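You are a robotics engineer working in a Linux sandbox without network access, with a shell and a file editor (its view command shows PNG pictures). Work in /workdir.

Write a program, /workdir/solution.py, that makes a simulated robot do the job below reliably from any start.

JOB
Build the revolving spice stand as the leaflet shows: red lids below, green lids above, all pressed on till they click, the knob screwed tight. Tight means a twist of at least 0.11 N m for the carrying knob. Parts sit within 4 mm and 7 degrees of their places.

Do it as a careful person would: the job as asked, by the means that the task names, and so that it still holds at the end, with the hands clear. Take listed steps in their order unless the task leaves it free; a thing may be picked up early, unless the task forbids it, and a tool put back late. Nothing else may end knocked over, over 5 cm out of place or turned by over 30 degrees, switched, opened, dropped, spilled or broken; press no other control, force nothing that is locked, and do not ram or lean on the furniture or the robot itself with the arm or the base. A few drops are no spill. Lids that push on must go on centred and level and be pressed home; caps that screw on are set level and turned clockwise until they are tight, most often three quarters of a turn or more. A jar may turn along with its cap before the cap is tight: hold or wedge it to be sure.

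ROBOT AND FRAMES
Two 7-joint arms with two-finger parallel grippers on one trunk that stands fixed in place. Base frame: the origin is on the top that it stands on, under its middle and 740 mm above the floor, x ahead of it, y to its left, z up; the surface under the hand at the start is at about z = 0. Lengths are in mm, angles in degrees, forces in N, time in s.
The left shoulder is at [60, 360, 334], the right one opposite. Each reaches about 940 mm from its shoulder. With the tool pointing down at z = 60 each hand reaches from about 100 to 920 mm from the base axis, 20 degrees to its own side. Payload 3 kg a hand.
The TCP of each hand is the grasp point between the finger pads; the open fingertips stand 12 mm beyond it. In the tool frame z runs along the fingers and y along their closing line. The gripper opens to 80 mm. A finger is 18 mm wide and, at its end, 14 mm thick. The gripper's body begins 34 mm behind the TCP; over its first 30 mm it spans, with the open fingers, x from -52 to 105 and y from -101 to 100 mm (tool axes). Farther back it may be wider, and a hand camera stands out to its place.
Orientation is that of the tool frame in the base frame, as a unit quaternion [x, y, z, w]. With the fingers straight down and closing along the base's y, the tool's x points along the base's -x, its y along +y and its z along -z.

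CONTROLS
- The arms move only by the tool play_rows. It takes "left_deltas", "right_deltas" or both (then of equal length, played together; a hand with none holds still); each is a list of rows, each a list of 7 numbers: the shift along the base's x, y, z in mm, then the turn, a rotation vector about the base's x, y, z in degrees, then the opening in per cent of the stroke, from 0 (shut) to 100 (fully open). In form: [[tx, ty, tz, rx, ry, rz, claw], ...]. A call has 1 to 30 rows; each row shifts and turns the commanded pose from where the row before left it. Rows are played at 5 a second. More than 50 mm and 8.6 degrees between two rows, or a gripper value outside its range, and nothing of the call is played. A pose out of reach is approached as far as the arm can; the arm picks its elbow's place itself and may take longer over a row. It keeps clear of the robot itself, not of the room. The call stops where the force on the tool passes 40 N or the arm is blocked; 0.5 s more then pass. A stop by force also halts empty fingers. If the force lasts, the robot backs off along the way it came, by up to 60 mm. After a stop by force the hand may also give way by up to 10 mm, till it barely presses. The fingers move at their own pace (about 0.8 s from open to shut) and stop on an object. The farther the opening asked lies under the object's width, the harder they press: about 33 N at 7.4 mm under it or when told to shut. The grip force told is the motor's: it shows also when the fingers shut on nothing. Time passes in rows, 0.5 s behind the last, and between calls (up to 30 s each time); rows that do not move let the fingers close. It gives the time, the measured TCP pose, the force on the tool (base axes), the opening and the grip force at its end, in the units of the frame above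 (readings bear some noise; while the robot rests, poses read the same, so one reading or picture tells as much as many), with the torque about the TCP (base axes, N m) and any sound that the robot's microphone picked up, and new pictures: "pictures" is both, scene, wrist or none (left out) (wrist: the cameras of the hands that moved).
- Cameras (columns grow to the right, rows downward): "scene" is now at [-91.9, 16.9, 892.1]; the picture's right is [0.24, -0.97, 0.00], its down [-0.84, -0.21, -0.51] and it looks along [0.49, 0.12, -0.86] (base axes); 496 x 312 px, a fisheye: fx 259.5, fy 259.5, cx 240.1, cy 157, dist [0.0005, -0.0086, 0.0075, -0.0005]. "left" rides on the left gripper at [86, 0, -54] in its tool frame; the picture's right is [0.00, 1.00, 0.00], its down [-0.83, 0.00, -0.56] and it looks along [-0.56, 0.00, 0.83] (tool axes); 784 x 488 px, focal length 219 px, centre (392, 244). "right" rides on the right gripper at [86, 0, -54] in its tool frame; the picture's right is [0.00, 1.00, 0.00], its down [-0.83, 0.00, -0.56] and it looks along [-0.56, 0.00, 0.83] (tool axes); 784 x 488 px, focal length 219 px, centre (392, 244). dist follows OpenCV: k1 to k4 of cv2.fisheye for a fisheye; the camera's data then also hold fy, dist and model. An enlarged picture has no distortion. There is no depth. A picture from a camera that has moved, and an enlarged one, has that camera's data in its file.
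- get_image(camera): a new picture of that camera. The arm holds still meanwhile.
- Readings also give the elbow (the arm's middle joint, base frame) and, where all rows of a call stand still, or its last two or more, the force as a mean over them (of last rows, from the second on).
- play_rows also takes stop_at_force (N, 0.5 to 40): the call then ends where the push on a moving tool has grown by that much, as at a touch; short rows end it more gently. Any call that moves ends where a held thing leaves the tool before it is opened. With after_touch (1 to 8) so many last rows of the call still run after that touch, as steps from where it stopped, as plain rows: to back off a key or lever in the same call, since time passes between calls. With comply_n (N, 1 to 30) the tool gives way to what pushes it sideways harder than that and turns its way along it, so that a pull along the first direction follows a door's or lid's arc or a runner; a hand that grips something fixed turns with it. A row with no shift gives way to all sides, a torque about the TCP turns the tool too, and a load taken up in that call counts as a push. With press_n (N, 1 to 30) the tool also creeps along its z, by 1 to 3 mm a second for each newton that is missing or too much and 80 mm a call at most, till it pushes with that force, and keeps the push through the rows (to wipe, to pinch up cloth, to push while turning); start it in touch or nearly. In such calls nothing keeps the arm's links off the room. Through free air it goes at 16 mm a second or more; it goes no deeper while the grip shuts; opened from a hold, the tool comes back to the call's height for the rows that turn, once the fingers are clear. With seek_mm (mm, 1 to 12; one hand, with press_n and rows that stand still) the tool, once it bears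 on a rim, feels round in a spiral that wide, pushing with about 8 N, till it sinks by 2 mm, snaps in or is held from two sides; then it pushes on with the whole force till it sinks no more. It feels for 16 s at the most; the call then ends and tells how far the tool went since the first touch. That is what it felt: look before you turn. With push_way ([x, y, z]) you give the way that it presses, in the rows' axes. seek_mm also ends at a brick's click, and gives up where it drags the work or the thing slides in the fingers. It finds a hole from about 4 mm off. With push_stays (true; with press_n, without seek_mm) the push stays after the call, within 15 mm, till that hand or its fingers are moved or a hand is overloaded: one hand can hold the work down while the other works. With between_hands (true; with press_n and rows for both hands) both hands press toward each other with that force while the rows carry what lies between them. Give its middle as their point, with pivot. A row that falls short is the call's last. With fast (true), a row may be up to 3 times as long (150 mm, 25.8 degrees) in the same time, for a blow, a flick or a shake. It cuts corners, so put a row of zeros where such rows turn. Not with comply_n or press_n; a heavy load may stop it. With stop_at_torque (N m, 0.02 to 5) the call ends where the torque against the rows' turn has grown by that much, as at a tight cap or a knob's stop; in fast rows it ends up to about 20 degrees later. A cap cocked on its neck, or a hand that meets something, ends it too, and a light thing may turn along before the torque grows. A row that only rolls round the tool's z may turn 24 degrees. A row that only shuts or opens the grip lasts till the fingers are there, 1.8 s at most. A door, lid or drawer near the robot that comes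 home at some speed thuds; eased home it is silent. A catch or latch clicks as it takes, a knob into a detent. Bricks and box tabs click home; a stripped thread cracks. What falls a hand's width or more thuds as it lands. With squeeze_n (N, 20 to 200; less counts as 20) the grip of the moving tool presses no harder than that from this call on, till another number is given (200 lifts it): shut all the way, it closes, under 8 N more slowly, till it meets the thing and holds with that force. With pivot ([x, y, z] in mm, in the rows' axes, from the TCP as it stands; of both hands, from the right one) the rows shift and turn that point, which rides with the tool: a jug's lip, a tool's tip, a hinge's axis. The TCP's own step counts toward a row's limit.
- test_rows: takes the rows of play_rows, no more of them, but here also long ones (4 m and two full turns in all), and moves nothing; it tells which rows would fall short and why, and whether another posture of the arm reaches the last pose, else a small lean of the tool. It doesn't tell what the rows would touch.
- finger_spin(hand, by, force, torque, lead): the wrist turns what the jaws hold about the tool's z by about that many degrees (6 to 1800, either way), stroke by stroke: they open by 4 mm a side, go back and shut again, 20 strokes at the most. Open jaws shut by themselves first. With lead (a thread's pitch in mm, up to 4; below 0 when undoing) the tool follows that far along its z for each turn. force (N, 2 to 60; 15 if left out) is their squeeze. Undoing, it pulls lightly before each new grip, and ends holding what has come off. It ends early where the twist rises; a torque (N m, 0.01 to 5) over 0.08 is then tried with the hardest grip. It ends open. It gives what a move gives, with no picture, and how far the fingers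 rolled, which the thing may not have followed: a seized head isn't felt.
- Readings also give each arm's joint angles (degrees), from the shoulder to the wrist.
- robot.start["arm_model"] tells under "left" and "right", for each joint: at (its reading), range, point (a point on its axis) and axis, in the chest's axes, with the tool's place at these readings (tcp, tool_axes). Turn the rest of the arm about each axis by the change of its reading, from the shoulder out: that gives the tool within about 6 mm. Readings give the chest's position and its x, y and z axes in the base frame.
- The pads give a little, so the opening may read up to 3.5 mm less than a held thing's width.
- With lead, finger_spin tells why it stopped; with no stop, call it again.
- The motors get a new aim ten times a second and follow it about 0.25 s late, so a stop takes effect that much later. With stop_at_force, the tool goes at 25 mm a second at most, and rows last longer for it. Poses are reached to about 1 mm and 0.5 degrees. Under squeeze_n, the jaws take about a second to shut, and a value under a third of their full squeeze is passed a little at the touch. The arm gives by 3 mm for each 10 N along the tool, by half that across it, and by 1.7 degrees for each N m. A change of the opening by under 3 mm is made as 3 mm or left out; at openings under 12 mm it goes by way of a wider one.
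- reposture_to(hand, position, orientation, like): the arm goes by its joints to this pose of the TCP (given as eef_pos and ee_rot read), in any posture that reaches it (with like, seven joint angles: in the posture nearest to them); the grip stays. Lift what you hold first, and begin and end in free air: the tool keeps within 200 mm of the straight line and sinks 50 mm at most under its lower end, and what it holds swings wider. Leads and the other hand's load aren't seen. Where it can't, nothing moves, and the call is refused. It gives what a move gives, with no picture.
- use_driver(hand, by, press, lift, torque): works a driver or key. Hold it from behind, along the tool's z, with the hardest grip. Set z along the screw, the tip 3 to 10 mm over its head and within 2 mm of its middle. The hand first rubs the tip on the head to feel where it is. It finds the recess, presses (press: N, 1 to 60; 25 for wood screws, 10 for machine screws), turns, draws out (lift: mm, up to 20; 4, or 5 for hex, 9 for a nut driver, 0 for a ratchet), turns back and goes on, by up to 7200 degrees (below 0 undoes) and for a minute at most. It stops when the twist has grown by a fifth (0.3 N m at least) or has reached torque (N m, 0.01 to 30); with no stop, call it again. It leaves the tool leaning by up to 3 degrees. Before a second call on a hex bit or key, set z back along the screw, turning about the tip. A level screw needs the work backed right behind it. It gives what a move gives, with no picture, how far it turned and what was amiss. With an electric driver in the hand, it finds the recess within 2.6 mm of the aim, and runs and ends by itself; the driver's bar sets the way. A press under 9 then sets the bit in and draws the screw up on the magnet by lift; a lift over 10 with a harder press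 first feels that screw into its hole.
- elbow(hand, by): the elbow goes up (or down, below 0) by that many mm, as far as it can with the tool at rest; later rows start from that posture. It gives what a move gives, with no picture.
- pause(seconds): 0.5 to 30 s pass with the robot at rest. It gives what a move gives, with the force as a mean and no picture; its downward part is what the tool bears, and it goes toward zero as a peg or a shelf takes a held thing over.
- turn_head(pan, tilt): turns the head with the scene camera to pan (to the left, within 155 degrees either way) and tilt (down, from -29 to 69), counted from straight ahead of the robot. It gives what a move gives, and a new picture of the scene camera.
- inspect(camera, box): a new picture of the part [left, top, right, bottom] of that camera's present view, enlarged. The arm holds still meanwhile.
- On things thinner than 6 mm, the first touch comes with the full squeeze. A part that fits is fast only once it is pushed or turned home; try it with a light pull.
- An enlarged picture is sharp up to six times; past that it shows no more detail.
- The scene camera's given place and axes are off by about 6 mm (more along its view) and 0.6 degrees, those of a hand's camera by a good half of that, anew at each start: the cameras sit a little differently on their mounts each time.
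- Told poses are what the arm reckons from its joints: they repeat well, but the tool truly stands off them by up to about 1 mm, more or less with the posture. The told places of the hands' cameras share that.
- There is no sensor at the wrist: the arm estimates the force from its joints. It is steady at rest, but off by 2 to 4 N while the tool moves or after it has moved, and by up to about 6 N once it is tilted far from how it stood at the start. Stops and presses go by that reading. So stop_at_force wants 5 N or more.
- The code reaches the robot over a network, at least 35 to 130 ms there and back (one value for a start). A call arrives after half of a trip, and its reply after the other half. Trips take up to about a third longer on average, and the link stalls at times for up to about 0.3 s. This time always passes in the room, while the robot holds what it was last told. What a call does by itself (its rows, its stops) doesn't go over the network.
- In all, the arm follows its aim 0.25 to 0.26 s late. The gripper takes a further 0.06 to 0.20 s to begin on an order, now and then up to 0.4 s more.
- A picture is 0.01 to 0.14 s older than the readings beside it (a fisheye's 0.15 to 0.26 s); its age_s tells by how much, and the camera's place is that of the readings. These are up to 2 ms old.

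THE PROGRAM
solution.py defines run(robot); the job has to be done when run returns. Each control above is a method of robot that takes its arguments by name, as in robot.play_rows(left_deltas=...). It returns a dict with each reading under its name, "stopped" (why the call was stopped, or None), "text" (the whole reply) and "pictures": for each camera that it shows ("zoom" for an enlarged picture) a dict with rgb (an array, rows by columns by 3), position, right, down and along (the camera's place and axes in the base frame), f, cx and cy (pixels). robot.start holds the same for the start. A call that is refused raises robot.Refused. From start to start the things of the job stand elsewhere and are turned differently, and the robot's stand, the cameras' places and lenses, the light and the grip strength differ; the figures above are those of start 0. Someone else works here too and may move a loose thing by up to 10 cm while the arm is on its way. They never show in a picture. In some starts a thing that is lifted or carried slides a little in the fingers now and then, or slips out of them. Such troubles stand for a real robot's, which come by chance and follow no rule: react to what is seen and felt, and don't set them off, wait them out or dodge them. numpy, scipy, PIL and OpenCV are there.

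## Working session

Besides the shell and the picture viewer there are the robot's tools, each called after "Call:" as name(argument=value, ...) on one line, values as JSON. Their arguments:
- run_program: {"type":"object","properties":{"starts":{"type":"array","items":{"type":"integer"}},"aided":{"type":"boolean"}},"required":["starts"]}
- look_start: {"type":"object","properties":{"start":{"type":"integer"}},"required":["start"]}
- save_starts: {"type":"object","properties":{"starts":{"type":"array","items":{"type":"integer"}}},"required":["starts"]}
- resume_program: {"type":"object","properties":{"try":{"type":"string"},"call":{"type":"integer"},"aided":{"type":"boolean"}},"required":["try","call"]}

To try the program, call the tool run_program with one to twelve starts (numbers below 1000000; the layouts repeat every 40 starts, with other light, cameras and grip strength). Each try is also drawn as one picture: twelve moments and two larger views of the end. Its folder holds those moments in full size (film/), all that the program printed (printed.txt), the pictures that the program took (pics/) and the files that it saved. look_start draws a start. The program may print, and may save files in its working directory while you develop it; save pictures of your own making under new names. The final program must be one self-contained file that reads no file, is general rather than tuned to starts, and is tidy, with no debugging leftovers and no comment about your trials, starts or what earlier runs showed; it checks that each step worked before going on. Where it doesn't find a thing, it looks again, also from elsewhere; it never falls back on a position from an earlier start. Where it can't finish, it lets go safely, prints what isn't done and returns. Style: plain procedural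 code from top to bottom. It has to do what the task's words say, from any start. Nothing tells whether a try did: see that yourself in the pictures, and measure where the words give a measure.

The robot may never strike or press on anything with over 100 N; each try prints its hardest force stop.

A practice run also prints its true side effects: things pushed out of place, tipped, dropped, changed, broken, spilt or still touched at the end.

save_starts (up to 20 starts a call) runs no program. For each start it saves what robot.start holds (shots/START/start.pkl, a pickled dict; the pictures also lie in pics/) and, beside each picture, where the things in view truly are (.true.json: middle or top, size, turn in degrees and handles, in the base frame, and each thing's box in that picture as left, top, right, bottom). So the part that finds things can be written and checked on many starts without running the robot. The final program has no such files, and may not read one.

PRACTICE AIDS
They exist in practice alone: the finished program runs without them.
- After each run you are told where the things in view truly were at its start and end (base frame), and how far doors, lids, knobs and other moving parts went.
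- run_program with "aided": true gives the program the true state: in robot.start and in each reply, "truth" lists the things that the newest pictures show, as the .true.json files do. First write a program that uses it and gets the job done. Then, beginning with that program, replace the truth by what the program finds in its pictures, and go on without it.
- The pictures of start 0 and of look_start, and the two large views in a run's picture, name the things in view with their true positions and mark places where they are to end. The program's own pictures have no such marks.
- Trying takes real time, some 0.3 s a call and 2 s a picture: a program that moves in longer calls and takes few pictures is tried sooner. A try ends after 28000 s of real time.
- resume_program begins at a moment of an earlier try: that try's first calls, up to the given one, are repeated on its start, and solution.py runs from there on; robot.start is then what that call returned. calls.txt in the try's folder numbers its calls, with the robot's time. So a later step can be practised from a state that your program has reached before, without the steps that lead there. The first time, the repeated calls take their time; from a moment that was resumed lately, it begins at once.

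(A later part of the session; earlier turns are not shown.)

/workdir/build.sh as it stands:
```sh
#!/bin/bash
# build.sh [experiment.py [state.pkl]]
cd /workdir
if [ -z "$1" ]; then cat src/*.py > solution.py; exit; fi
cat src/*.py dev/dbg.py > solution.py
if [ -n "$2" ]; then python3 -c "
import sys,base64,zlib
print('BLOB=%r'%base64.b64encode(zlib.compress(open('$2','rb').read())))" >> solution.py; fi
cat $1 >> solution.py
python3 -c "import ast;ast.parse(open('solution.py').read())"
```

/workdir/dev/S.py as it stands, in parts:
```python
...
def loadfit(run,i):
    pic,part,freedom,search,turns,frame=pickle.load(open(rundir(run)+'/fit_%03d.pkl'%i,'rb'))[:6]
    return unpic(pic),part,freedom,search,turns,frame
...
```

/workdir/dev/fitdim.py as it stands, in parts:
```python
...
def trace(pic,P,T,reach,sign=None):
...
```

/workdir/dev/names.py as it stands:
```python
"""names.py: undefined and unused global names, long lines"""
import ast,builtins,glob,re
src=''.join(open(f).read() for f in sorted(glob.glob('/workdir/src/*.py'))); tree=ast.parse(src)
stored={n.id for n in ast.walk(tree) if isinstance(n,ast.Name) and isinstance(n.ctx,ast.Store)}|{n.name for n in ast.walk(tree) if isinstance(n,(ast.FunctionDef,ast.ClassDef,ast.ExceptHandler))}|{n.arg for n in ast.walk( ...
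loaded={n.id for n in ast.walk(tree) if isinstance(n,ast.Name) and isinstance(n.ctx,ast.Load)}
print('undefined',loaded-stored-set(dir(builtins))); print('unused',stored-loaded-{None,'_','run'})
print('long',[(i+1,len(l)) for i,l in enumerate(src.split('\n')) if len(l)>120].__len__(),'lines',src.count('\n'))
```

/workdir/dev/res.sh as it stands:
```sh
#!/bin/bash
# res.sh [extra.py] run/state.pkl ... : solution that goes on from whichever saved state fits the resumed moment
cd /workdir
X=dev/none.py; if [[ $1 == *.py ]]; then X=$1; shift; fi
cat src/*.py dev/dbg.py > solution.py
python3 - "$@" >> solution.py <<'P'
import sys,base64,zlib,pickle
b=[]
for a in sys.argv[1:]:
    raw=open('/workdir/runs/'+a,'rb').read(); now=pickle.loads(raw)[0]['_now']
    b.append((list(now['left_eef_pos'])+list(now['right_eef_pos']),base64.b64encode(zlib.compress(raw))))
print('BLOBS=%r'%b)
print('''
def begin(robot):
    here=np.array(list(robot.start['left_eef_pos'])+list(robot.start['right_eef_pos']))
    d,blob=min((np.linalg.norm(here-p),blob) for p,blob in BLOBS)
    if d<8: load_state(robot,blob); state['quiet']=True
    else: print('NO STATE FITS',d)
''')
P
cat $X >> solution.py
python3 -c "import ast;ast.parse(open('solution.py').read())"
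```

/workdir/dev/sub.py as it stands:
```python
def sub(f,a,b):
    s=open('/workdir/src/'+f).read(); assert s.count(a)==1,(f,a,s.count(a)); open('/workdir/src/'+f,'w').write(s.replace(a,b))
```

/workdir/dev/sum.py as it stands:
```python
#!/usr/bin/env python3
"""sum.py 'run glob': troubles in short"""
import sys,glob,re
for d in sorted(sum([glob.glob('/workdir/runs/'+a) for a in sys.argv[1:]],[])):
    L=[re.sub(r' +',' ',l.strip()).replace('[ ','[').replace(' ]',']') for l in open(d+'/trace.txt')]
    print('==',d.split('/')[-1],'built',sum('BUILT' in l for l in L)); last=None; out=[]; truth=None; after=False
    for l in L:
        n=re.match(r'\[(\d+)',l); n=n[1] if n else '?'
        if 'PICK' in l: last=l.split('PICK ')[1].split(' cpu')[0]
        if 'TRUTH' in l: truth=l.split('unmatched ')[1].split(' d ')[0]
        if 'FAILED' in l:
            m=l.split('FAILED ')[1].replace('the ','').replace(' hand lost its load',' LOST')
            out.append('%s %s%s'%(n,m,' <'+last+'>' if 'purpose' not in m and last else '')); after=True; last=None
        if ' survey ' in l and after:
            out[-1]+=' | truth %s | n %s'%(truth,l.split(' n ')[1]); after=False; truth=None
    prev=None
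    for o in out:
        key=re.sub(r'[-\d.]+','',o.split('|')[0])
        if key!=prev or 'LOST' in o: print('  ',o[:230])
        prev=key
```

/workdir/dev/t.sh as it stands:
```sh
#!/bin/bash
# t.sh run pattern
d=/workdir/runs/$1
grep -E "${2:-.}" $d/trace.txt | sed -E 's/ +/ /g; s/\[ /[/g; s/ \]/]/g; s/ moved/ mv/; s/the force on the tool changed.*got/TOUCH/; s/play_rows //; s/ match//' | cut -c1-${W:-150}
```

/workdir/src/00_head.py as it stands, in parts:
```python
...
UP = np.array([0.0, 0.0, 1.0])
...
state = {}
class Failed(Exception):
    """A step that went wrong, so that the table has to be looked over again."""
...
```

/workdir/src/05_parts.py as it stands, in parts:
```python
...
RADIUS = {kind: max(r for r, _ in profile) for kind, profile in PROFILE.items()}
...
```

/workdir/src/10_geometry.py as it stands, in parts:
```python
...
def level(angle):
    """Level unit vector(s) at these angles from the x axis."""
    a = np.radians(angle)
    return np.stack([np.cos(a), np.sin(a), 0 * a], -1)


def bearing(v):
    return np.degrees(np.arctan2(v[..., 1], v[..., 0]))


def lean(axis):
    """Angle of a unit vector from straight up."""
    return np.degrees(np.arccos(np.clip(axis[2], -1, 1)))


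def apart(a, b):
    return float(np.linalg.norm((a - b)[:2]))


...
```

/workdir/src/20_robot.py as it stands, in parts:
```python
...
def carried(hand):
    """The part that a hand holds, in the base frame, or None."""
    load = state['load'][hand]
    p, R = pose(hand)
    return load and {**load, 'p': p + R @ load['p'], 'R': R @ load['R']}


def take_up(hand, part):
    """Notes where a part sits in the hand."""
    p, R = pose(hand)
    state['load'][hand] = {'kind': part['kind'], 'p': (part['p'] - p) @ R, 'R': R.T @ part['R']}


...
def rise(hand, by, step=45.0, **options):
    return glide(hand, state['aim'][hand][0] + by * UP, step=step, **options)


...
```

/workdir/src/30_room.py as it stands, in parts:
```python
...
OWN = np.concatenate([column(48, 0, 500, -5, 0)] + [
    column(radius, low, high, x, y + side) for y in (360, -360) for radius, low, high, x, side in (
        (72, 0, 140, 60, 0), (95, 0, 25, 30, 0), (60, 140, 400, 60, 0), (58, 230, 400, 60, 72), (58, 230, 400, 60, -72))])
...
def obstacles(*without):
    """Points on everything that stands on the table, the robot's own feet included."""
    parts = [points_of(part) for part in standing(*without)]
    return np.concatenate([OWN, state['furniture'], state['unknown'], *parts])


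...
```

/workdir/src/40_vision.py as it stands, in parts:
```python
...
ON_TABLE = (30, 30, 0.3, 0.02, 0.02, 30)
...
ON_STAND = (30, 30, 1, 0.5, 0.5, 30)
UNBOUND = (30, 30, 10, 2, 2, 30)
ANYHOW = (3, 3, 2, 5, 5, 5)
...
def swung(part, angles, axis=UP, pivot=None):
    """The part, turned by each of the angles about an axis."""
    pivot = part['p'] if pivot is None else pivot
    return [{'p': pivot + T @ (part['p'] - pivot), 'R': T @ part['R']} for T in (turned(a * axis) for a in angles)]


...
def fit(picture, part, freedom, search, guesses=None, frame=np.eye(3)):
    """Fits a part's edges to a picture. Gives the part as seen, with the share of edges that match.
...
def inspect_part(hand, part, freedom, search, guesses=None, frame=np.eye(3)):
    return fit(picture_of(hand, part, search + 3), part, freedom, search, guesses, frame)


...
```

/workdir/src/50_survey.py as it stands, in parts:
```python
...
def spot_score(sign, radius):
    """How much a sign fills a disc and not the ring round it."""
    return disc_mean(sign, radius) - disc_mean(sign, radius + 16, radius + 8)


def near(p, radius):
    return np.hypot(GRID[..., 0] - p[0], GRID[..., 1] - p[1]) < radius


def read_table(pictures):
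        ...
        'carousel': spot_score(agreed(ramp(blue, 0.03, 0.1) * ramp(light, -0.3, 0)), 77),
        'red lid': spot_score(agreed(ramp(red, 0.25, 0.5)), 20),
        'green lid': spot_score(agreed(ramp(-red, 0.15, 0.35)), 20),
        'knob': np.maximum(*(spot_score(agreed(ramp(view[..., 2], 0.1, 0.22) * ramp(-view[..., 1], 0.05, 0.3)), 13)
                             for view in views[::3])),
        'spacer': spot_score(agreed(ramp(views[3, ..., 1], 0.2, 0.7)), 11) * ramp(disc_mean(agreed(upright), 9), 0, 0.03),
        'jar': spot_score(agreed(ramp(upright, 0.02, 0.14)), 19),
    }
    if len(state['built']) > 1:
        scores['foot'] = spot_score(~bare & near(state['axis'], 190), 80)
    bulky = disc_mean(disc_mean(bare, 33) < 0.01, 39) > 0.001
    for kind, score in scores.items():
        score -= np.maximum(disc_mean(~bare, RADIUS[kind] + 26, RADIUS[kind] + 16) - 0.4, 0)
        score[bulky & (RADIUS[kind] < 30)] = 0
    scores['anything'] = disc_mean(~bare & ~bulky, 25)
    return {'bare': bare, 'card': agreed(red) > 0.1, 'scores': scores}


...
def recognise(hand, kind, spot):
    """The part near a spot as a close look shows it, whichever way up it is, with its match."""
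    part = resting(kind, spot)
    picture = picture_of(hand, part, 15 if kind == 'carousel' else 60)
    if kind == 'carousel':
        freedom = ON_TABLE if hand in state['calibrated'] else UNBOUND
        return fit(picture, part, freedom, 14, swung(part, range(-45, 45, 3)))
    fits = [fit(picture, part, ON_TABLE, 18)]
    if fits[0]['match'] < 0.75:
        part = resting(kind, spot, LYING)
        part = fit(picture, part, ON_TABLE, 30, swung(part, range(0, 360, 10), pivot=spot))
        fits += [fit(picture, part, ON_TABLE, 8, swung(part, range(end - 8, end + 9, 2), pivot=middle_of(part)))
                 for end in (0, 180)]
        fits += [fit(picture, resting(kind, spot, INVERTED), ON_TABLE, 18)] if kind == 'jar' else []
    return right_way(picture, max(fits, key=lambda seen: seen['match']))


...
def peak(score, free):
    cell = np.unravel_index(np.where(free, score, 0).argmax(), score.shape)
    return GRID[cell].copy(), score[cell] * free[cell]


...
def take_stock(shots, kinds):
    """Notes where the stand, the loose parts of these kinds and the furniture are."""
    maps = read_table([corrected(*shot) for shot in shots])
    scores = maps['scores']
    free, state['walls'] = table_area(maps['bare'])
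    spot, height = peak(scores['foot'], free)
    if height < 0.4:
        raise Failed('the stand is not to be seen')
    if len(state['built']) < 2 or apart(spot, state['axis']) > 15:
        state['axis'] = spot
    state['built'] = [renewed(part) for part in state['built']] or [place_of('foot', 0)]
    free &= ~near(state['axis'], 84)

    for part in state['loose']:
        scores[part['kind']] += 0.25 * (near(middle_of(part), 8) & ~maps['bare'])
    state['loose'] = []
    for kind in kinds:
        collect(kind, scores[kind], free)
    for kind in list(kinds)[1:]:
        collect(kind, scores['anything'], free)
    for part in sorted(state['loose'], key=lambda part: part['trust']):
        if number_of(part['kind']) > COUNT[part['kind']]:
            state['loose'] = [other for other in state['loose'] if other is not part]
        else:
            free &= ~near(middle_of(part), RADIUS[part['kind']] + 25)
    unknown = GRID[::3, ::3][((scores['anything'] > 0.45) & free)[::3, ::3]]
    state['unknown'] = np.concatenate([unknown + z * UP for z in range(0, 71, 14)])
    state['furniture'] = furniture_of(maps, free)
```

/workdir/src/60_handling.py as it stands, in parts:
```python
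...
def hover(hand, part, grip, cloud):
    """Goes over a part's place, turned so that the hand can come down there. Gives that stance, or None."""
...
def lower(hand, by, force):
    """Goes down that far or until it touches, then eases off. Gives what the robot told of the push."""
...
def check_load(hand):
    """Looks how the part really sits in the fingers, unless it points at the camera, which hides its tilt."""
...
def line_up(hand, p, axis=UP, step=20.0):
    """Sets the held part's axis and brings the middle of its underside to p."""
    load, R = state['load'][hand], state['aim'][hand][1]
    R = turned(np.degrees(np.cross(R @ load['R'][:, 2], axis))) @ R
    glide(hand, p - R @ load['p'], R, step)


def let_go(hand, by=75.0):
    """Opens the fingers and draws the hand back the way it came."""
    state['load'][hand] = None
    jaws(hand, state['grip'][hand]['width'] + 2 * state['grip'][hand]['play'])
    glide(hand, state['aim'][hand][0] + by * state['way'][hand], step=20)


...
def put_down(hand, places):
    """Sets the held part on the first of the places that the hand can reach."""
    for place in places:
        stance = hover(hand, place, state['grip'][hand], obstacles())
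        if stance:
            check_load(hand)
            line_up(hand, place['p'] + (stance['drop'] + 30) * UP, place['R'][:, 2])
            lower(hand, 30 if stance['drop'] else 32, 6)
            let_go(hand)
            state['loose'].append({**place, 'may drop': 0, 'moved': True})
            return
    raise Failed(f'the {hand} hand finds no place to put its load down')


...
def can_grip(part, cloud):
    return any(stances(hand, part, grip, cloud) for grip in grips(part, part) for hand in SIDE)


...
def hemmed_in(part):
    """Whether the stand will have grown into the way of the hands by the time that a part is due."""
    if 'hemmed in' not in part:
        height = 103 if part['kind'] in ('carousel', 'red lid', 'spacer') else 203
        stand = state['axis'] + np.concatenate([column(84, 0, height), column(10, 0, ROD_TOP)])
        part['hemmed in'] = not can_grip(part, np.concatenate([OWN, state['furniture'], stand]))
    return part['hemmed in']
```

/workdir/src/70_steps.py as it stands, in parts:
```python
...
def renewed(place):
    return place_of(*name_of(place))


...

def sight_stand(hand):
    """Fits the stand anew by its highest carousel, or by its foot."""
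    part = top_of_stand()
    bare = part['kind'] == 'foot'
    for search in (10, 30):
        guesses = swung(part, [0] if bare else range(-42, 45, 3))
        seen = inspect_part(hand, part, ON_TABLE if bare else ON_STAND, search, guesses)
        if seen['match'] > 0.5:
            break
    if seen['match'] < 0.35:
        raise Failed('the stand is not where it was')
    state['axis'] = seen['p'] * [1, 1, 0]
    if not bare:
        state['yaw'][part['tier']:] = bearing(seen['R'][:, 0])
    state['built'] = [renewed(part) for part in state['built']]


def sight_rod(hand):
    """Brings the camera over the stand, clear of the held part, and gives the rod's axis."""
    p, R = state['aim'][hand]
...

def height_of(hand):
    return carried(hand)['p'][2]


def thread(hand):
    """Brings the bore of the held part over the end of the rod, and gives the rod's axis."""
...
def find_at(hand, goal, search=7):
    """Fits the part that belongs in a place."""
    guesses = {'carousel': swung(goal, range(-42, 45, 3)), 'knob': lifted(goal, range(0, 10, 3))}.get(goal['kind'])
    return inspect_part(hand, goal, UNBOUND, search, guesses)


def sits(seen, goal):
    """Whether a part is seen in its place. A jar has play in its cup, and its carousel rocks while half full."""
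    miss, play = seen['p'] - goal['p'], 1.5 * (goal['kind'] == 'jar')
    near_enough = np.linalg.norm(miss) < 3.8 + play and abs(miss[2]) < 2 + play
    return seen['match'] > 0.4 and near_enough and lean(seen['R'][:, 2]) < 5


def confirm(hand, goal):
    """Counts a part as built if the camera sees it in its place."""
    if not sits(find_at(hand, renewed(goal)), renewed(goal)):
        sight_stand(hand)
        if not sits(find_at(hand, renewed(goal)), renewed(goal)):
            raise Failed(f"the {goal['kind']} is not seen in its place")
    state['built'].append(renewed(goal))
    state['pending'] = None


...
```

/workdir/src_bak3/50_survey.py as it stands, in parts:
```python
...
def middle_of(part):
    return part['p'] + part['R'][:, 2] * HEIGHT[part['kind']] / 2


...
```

```bash
cd /workdir/dev && python3 - <<'E'
from sub import sub
sub('70_steps.py',"""    bare = part['kind'] == 'foot'
    for search in (10, 30):
        guesses = swung(part, [0] if bare else range(-42, 45, 3))
        seen = inspect_part(hand, part, ON_TABLE if bare else ON_STAND, search, guesses)
        if seen['match'] > 0.5:
            break
    if seen['match'] < 0.35:
        raise Failed('the stand is not where it was')
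    state['axis'] = seen['p'] * [1, 1, 0]
    if not bare:
        state['yaw'][part['tier']:] = bearing(seen['R'][:, 0])
    state['built'] = [renewed(part) for part in state['built']]
""","""    bare = part['kind'] == 'foot'
    guesses = swung(part, [0] if bare else range(-42, 45, 3))
    seen = inspect_part(hand, part, ON_TABLE if bare else ON_STAND, 10, guesses)
    for search in (30, 105):
        if seen['match'] < 0.5:
            wider = inspect_part(hand, part, ON_TABLE if bare else ON_STAND, search, guesses)
            seen = max(seen, wider, key=lambda one: one['match'])
    if seen['match'] < 0.35:
        raise Failed('the stand is not where it was')
    state['axis'] = seen['p'] * [1, 1, 0]
    if not bare:
        state['yaw'][part['tier']:] = bearing(seen['R'][:, 0])
    state['built'] = [renewed(other) for other in state['built']]
    if apart(seen['p'], part['p']) > 20:
        raise Failed('the stand has been moved')
""")
sub('70_steps.py',"""    \"\"\"Whether a part is seen in its place. A jar has play in its cup, and its carousel rocks while half full.\"\"\"
    miss, play = seen['p'] - goal['p'], 1.5 * (goal['kind'] == 'jar')
    near_enough = np.linalg.norm(miss) < 3.8 + play and abs(miss[2]) < 2 + play
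    return seen['match'] > 0.4 and near_enough and lean(seen['R'][:, 2]) < 5
""","""    \"\"\"Whether a part is seen in its place. A jar has play in its cup; a carousel shows where the stand is.\"\"\"
    aside, high = {'jar': (5.3, 3.5), 'carousel': (12, 3)}.get(goal['kind'], (3.8, 2))
    miss = seen['p'] - goal['p']
    return seen['match'] > 0.4 and np.linalg.norm(miss) < aside and abs(miss[2]) < high and lean(seen['R'][:, 2]) < 5
""")
sub('70_steps.py',"""    if not sits(find_at(hand, renewed(goal)), renewed(goal)):
        sight_stand(hand)
        if not sits(find_at(hand, renewed(goal)), renewed(goal)):
            raise Failed(f"the {goal['kind']} is not seen in its place")
""","""    if not sits(find_at(hand, renewed(goal)), renewed(goal)) and not sits(look_again(hand, goal), renewed(goal)):
        raise Failed(f"the {goal['kind']} is not seen in its place")
""")
sub('70_steps.py',"""def sits(seen, goal):""","""def look_again(hand, goal):
    \"\"\"Fits the stand anew, unless the part in question would cover it, and then that part.\"\"\"
    if goal['kind'] != 'carousel':
        sight_stand(hand)
    return find_at(hand, renewed(goal), 10)


def sits(seen, goal):""")
sub('70_steps.py',"""    sight_stand(hand)
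    goal = renewed(goal)
    seen = find_at(hand, goal, 10)
""","""    seen = look_again(hand, goal)
    goal = renewed(goal)
""")
sub('50_survey.py',"""    if len(state['built']) > 1:
        scores['foot'] = spot_score(~bare & near(state['axis'], 190), 80)
""","")
sub('50_survey.py',"""    scores['anything'] =""","""    scores['stand'] = spot_score(~bare & near(state['axis'], 190), 80) + 0.15 * near(state['axis'], 12)
    scores['anything'] =""")
sub('50_survey.py',"""    spot, height = peak(scores['foot'], free)
""","""    spot, height = peak(scores['foot'], free)
    if len(state['built']) > 1 or (state['pending'] and height < 0.4):
        spot, height = peak(scores['stand'], free)
""")
sub('60_handling.py',"""    \"\"\"Sets the held part on the first of the places that the hand can reach.\"\"\"
    for place in places:
        stance = hover(hand, place, state['grip'][hand], obstacles())
        if stance:
            check_load(hand)
            line_up(hand, place['p'] + (stance['drop'] + 30) * UP, place['R'][:, 2])
            lower(hand, 30 if stance['drop'] else 32, 6)
            let_go(hand)
            state['loose'].append({**place, 'may drop': 0, 'moved': True})
            return
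""","""    \"\"\"Sets the held part on the first of the places that the hand can reach and that proves to be empty.\"\"\"
    early_touches = 0
    for place in places:
        stance = hover(hand, place, state['grip'][hand], obstacles())
        if not stance:
            continue
        check_load(hand)
        line_up(hand, place['p'] + (stance['drop'] + 30) * UP, place['R'][:, 2])
        lower(hand, 30 if stance['drop'] else 32, 6)
        if height_of(hand) < place['p'][2] + stance['drop'] + 6 or early_touches == 2:
            let_go(hand)
            state['loose'].append({**place, 'may drop': 0, 'moved': True})
            return
        early_touches += 1
        rise(hand, 45, 20)
""")
sub('70_steps.py',"""def height_of(hand):
    return carried(hand)['p'][2]


""","")
sub('20_robot.py',"""def take_up(hand, part):""","""def height_of(hand):
    return carried(hand)['p'][2]


def take_up(hand, part):""")
sub('60_handling.py',"""        part['hemmed in'] = not can_grip(part, np.concatenate([OWN, state['furniture'], stand]))
""","""        under_it = apart(middle_of(part), state['axis']) < 85 + RADIUS[part['kind']]
        part['hemmed in'] = under_it or not can_grip(part, np.concatenate([OWN, state['furniture'], stand]))
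""")
sub('50_survey.py',"""        freedom = ON_TABLE if hand in state['calibrated'] else UNBOUND
        return fit(picture, part, freedom, 14, swung(part, range(-45, 45, 3)))
""","""        freedom = ON_TABLE if hand in state['calibrated'] else UNBOUND
        part = fit(picture, part, freedom, 14, swung(part, range(-45, 45, 3)))
        propped = [guess for way in range(0, 360, 30)
                   for guess in swung(part, (3, 6, 10), level(way + 90), part['p'] + RADIUS[kind] * level(way))]
        return part if part['match'] > 0.55 else fit(picture, part, ANYHOW, 10, propped)
""")
E
cat > k2.py <<'E'
import sys,re; sys.path.insert(0,'/workdir/dev')
from S import *
state['built']=[]; kind='carousel'
for d in sorted(glob.glob('/workdir/runs/045_*')):
    for l in open(d+'/trace.txt'):
        m=re.search(r' fit (\d+) carousel match (\S+) p \[(.*?)\]',l)
        if not m or float(m[2])>.55: continue
        i=int(m[1]); picture,part,fr,se,tu,frame=loadfit(d,i)
        if se!=14 or len(tu)!=30: continue
        part=fit(picture,part,fr,se,tu,frame)
        propped = [guess for way in range(0, 360, 30) for guess in swung(part, (3, 6, 10), level(way + 90), part['p'] + RADIUS[kind] * level(way))]
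        s=fit(picture, part, ANYHOW, 10, propped); print(d[-2:],i,'%.2f>%.2f'%(part['match'],s['match']),middle_of(s),'%.1f'%lean(s['R'][:,2]))
E
python3 k2.py; cd ..; ./build.sh; python3 dev/names.py
```

```text
88 57 0.28>0.83 [ 439.77 -145.71   21.58] 4.4
88 58 0.05>0.05 [693.05 539.6   28.71] 10.0
88 59 0.07>0.09 [696.83 213.05  28.53] 9.6
88 60 0.05>0.05 [ 443.43 -407.4    23.39] 5.9
undefined set()
unused set()
long 9 lines 1816
```

```bash
cd /workdir && dev/res.sh 045_start88/failed_425.pkl 045_start88/failed_193.pkl; ls runs/045_start88/*.pkl | grep -E 'failed|/s[0-9]'
```

```text
runs/045_start88/failed_193.pkl
runs/045_start88/failed_386.pkl
runs/045_start88/failed_425.pkl
runs/045_start88/failed_465.pkl
runs/045_start88/failed_504.pkl
runs/045_start88/failed_543.pkl
runs/045_start88/failed_583.pkl
runs/045_start88/failed_622.pkl
```

Call:
resume_program(try="045_start88", call=193, aided=true)

```text
start 88: the program ran to its end; ended at 1702 s after 921 calls; force stops 0; side effects: none; picture: runs/046_start88/film.png
truly, at the start (base frame, mm): spice stand foot middle [309.0, -16.0, 81.0], turned -177.0 degrees; jar carousel middle [497.0, 267.0, 15.0], turned -178.0 degrees; spice jar middle [362.0, 474.0, 34.0], turned -158.0 degrees; spice jar middle [538.0, 413.0, 34.0], turned 54.0 degrees; spice jar middle [272.0, 529.0, 34.0], turned -150.0 degrees; spice jar middle [420.0, 575.0, 34.0], turned 4.0 degrees; jar carousel middle [492.0, -133.0, 15.0], turned -90.0 degrees; spice jar middle [273.0, -166.0, 34.0], turned -65.0 degrees; spice jar middle [632.0, -139.0, 34.0], turned -145.0 degrees; spice jar middle [386.0, -398.0, 34.0], turned -166.0 degrees; spice jar middle [479.0, -390.0, 34.0], turned 125.0 degrees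; spacer tube middle [116.0, -151.0, 35.0], turned 79.0 degrees; jar lid middle [481.0, 3.0, 9.0], turned -31.0 degrees; jar lid middle [128.0, -46.0, 9.0], turned -116.0 degrees; jar lid middle [346.0, 282.0, 9.0], turned -60.0 degrees; jar lid middle [241.0, -347.0, 9.0], turned 58.0 degrees
truly, at the end (base frame, mm): spice stand foot middle [322.0, -77.0, 81.0], turned -176.0 degrees; jar carousel middle [323.0, -77.0, 135.0], turned 172.0 degrees; spice jar middle [366.0, -45.0, 158.0], turned 117.0 degrees; spice jar middle [295.0, -31.0, 58.0], turned -113.0 degrees; spice jar middle [292.0, -34.0, 158.0], turned -29.0 degrees; spice jar middle [276.0, -103.0, 58.0], turned -116.0 degrees; jar carousel middle [322.0, -77.0, 35.0], turned -105.0 degrees; spice jar middle [355.0, -120.0, 158.0], turned -62.0 degrees; spice jar middle [349.0, -123.0, 58.0], turned -1.0 degrees; spice jar middle [280.0, -109.0, 158.0], turned 5.0 degrees; jar lid middle [295.0, -31.0, 91.0], turned -134.0 degrees; jar lid middle [349.0, -123.0, 91.0], turned 154.0 degrees; jar lid middle [280.0, -109.0, 191.0], turned -158.0 degrees; jar lid middle [292.0, -34.0, 191.0], turned 82.0 degrees; jar lid middle [355.0, -120.0, 191.0], turned 121.0 degrees; jar lid middle [366.0, -45.0, 191.0], turned -154.0 degrees
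Looking again: the right hand lost its load.
Looking again: the right hand lost its load.
Looking again: the left hand finds no place to put its load down.
The stand is built and its knob is tight.
```

Call:
resume_program(try="045_start88", call=425, aided=true)

```text
start 88: the program ran to its end; ended at 1056 s after 447 calls; force stops 0; side effects: none; picture: runs/047_start88/film.png
truly, at the start (base frame, mm): spice stand foot middle [309.0, -16.0, 81.0], turned -177.0 degrees; jar carousel middle [497.0, 267.0, 15.0], turned -178.0 degrees; spice jar middle [362.0, 474.0, 34.0], turned -158.0 degrees; spice jar middle [538.0, 413.0, 34.0], turned 54.0 degrees; spice jar middle [272.0, 529.0, 34.0], turned -150.0 degrees; spice jar middle [420.0, 575.0, 34.0], turned 4.0 degrees; jar carousel middle [492.0, -133.0, 15.0], turned -90.0 degrees; spice jar middle [273.0, -166.0, 34.0], turned -65.0 degrees; spice jar middle [632.0, -139.0, 34.0], turned -145.0 degrees; spice jar middle [386.0, -398.0, 34.0], turned -166.0 degrees; spice jar middle [479.0, -390.0, 34.0], turned 125.0 degrees; spacer tube middle [116.0, -151.0, 35.0], turned 79.0 degrees; jar lid middle [481.0, 3.0, 9.0], turned -31.0 degrees; jar lid middle [128.0, -46.0, 9.0], turned -116.0 degrees; jar lid middle [346.0, 282.0, 9.0], turned -60.0 degrees; jar lid middle [241.0, -347.0, 9.0], turned 58.0 degrees
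truly, at the end (base frame, mm): spice stand foot middle [306.0, -17.0, 81.0], turned -27.0 degrees; jar carousel middle [307.0, -17.0, 35.0], turned -125.0 degrees; spice jar middle [362.0, 474.0, 34.0], turned -158.0 degrees; spice jar middle [538.0, 413.0, 34.0], turned 54.0 degrees; spice jar middle [272.0, 529.0, 34.0], turned -150.0 degrees; spice jar middle [420.0, 575.0, 34.0], turned 4.0 degrees; jar carousel middle [504.0, -250.0, 15.0], turned 70.0 degrees; spice jar middle [678.0, -312.0, 22.0], turned 143.0 degrees; spice jar middle [632.0, -139.0, 34.0], turned -145.0 degrees; spice jar middle [386.0, -398.0, 34.0], turned -166.0 degrees; spice jar middle [479.0, -390.0, 34.0], turned 125.0 degrees; spacer tube middle [116.0, -151.0, 35.0], turned 79.0 degrees; jar lid middle [481.0, 3.0, 9.0], turned -31.0 degrees; jar lid middle [128.0, -46.0, 9.0], turned -116.0 degrees; jar lid middle [346.0, 282.0, 9.0], turned -60.0 degrees; jar lid middle [241.0, -347.0, 9.0], turned 58.0 degrees
Looking again: the carousel is not where it was.
Looking again: the stand is not to be seen.
Looking again: the stand is not to be seen.
Looking again: the stand is not to be seen.
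Looking again: the stand is not to be seen.
Looking again: the stand is not to be seen.
Looking again: the stand is not to be seen.
Looking again: the stand is not to be seen.
Not done: carousel, jar, jar, jar, jar, red lid, red lid, red lid, red lid, spacer, carousel, jar, jar, jar, jar, green lid, green lid, green lid, green lid, knob.
```

```bash
cd /workdir && python3 dev/sum.py '046_*' '047_*' | cut -c1-200; W=190 dev/t.sh 046_start88 'LOWER carousel|FAILED|PICK (carousel|knob)|RESCUE|SEARCH' | head -24; echo; W=170 dev/t.sh 047_start88 'carousel|foot|FAILED|survey|BUILT' | head -30
```

```text
== 046_start88 built 20
   646 right LOST <jar right [479.3 -389. 0.17] tilt 0> | truth spice jar [526. -414. 22.] tilt 90 | n 21 kno 589 -1L 0.48; jar 496 -398L 0.94
   802 right LOST <jar right [496.15 -398.32 22.2] tilt 82> | truth spice jar [475. 73. 34.] tilt 0 | n 21 gre 158 215 0.68; kno 589 0L 0.55
   970 left hand finds no place to put its load down <green lid left [190.88 -181.15 -0.1] tilt 30> | truth None | n 21 kno 589 0L 0.55
== 047_start88 built 0
   591 carousel is not where it was <carousel left [462. -213. 0.] tilt 0>
   631 stand is not to be seen
[200 t=250] LOWER carousel by 32 (6,) rel [129.61 -125.91 7.72] True lag 0.0
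[207 t=264] LOWER carousel by 32 (6,) rel [129.94 -198.65 0.01] True lag 0.0
[349 t=454] PICK carousel left [439.69 -212.56 0.36] tilt 0 cpu 27
[371 t=480] LOWER carousel by 13 (8,) rel [0.56 -0.26 153.85] False lag -0.2
[373 t=490] LOWER carousel by 135 (9,) rel [0.52 0.45 19.12] True lag 0.0
[604 t=812] PICK carousel left [497.46 267.83 0.2] tilt 0 cpu 57
[628 t=843] LOWER carousel by 13 (8,) rel [0.32 -0.44 153.7] False lag -0.3
[630 t=850] LOWER carousel by 35 (9,) rel [0.76 -0.38 119.55] False lag 0.3
[646 t=874] FAILED the right hand lost its load
[802 t=1083] FAILED the right hand lost its load
[970 t=1299] FAILED the left hand finds no place to put its load down
[1050 t=1429] PICK knob right [589.71 -0.93 11.49] tilt 70 cpu 209
[1071 t=1465] PICK knob left [438. 75. 0.] tilt 0 cpu 210

[468 t=582] fit 120 carousel 0.26 p [441.09 -145.04 0.03] mv [0.09 1.96 0.03] turn [0. -0. 2.99]
[468 t=582] fit 121 carousel 0.78 p [439.57 -145.8 6.56] mv [-1.52 -0.76 6.52] turn [3.25 2.92 1.35]
[474 t=590] fit 122 carousel 0.05 p [695.76 528.89 0.02] mv [11.76 -14.11 0.02] turn [-0. -0. 21.6]
[474 t=590] fit 123 carousel 0.07 p [702.36 535.23 3.78] mv [6.59 6.35 3.75] turn [-2.66 -0.71 0.36]
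[477 t=593] fit 124 carousel 0.06 p [685.25 192.91 0.] mv [-4.75 -11.09 0.] turn [0. 0. 8.86]
[477 t=593] fit 125 carousel 0.06 p [696.14 198.3 8.74] mv [10.89 5.38 8.74] turn [3.69 4.35 -0.23]
[481 t=598] fit 126 carousel 0.04 p [444.14 -412. 0.] mv [9.14 -1. 0.] turn [0. 0. -21.1]
[481 t=598] fit 127 carousel 0.04 p [444.78 -406.37 8.52] mv [0.64 5.64 8.52] turn [-4.76 -2.77 -0.14]
[546 t=675] survey 10 walls [819. -624. 811.] axis [321. -78.] n 20 kno 588 -1L 0.56; jar 271 528 0.70; jar 698 -283L 0.96
[553 t=689] fit 164 carousel 0.83 p [323.51 -77.31 23.34] mv [2.51 0.69 3.34] turn [-2.35 -1.37 3.6]
[553 t=689] PICK carousel left [439.57 -145.8 6.56] tilt 0 cpu 14
[554 t=689] TRUTH unmatched jar carousel [322. -78. 38.] tilt 3 d 43 hands [472. 360. 784.] [306. -26. 210.]
[560 t=703] fit 165 carousel 0.75 p [438.31 -146.06 6.3] mv [-1.26 -0.26 -0.26] turn [0. 0. -0.01]
[562 t=704] fit 166 carousel 0.74 p [437.98 -146.05 6.08] mv [-0.33 0.01 -0.22] turn [0. 0. 0.]
[564 t=707] fit 167 carousel 0.49 p [438.23 -145.99 5.94] mv [-0.08 0.07 -0.36] turn [0.01 -0. -0.01]
[567 t=710] TRUTH unmatched spice stand foot [315. -73. 99.] tilt 19 d 20 hands [439. -147. 103.] [472. -360. 784.]
[567 t=710] TRUTH unmatched jar carousel [325. -82. 59.] tilt 22 d 23 hands [439. -147. 103.] [472. -360. 784.]
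[569 t=713] TRUTH unmatched spice stand foot [382. 35. 98.] tilt 18 d 130 hands [510. 149. 99.] [472. -360. 784.]
[569 t=713] TRUTH unmatched jar carousel [389. 44. 60.] tilt 20 d 108 hands [510. 149. 99.] [472. -360. 784.]
[570 t=713] TRUTH unmatched jar carousel [387. 48. 59.] tilt 20 d 103 hands [510. 149. 99.] [472. -360. 784.]
[570 t=713] fit 168 carousel 0.08 p [509.8 149.5 75.62] mv [0.06 0.05 -0.43] turn [0.01 -0.66 0.01]
[570 t=713] fit 169 carousel 0.09 p [505.37 153.62 72.43] mv [6.1 -0.16 2.78] turn [0.11 1.53 -2.01]
[570 t=713] fit 170 carousel 0.32 p [517.43 142.43 74.78] mv [-10.33 0.4 0.39] turn [-0.98 -26.01 -2.62]
[571 t=717] TRUTH unmatched spice stand foot [396. 52. 81.] tilt 0 d 115 hands [511. 148. 57.] [472. -360. 784.]
[571 t=717] TRUTH unmatched jar carousel [396. 52. 36.] tilt 3 d 93 hands [511. 148. 57.] [472. -360. 784.]
[572 t=719] LOWER carousel by 32 (6,) rel [190.46 224.14 20.19] True lag 0.0
[575 t=724] TRUTH unmatched spice stand foot [306. -17. 81.] tilt 0 d 63 hands [220. 76. 97.] [472. -360. 784.]
[575 t=724] TRUTH unmatched jar carousel [306. -17. 35.] tilt 0 d 78 hands [220. 76. 97.] [472. -360. 784.]
[577 t=725] fit 171 carousel 0.30 p [221.58 75.22 74.02] mv [-0.2 -0. 1.48] turn [0.08 0.51 -0.29]
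[577 t=725] fit 172 carousel 0.32 p [221.58 75.22 74.] mv [-0.2 0.01 1.49] turn [0.03 0.51 -12.13]
```

```bash
cd /workdir && W=190 dev/t.sh 046_start88 . | awk -F'[[ ]' '$2>=935 && $2<=985' | grep -v ' fit ' | head -20; grep -c LOWER runs/046_start88/trace.txt; for r in runs/045_*; do grep -E 'LOWER .* by (30|32) ' $r/trace.txt; done | sed -E 's/.*LOWER //; s/ +/ /g' | awk '{print $1,$2,$3,$4,$(NF-3),$(NF-2)}' | tr '\n' ';' | cut -c1-1500
```

```text
[942 t=1255] right {'stop_at_force': 9} p [158.8, 215.5, 16.2] F [1.0, -0.2, 1.1] T [-0.08, 0.13, 0.28] open 61.6 | 
[953 t=1268] right {'stop_at_force': 6} p [290.0, -33.6, 198.1] F [-1.4, 3.4, 2.5] T [-0.23, 0.18, -0.02] open 44.5 | heard: snap / stopped in row 6 (right hand): TOUCH
[953 t=1268] LOWER green lid by 29 (6,) rel [-31.69 43.29 180.32] True lag 0.0
[956 t=1271] BUILT green lid 1 2
[956 t=1271] SAVED s956
[956 t=1271] PICK green lid left [190.88 -181.15 -0.1] tilt 30 cpu 100
[966 t=1295] left {'stop_at_force': 9} p [190.7, -181.2, 16.8] F [3.6, -0.9, 0.4] T [0.25, 0.02, 0.26] open 61.6 | 
[970 t=1299] FAILED the left hand finds no place to put its load down
[970 t=1299] SAVED failed_970
[978 t=1347] left {'stop_at_force': 6} p [438.9, 75.1, 17.1] F [1.3, -1.4, 5.9] T [-0.04, -0.17, -0.03] open 45.0 | 
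[978 t=1347] LOWER green lid by 32 (6,) rel [115.91 152.09 -0.71] False lag 1.3
36
red lid by 30 82.21] True;red lid by 32 ] False;jar by 32 (6,) 21.54] False;jar by 32 (6,) 1.04] True;green lid by 30 181.93] True;knob by 32 (6,) 0.12] True;red lid by 30 83.22] True;jar by 32 (6,) 0.17] True;knob by 32 (6,) -0.72] False;spacer by 32 (6,) -0.03] True;green lid by 30 ] True;green lid by 32 -1.75] False;knob by 32 (6,) 11.52] True;knob by 32 (6,) -0.07] True;knob by 32 (6,) 10.84] False;carousel by 32 (6,) 8.62] True;jar by 32 (6,) ] True;red lid by 30 82.51] True;red lid by 30 ] True;spacer by 32 (6,) 0.06] True;green lid by 30 181.95] True;knob by 32 (6,) -0.58] True;knob by 32 (6,) -0.69] True;knob by 32 (6,) -0.43] True;knob by 32 (6,) 0.57] True;green lid by 32 -0.05] True;green lid by 30 182.01] True;knob by 32 (6,) -0.58] False;knob by 32 (6,) -0.73] True;red lid by 30 81.16] True;red lid by 32 -1.46] False;knob by 32 (6,) 0.62] True;red lid by 30 82.63] True;red lid by 32 -1.56] True;jar by 32 (6,) 0.27] True;knob by 32 (6,) -1.05] False;knob by 32 (6,) -0.71] False;knob by 32 (6,) -0.39] False;knob by 32 (6,) -0.08] True;green lid by 30 181.97] True;green lid by 30 181.44] True;green lid by 30 181.74] True;green lid by 30 181.33] True;knob by 32 (6,) 0.26] True;
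```

```bash
cd /workdir && sed -i "s/'carousel': (12, 3)}/'carousel': (14, 8)}/" src/70_steps.py && ./build.sh dev/none.py && python3 dev/names.py; df -h /workdir | tail -1
```

```text
undefined set()
unused set()
long 9 lines 1816
/dev/vda        252G   30G   52G  37% /
```

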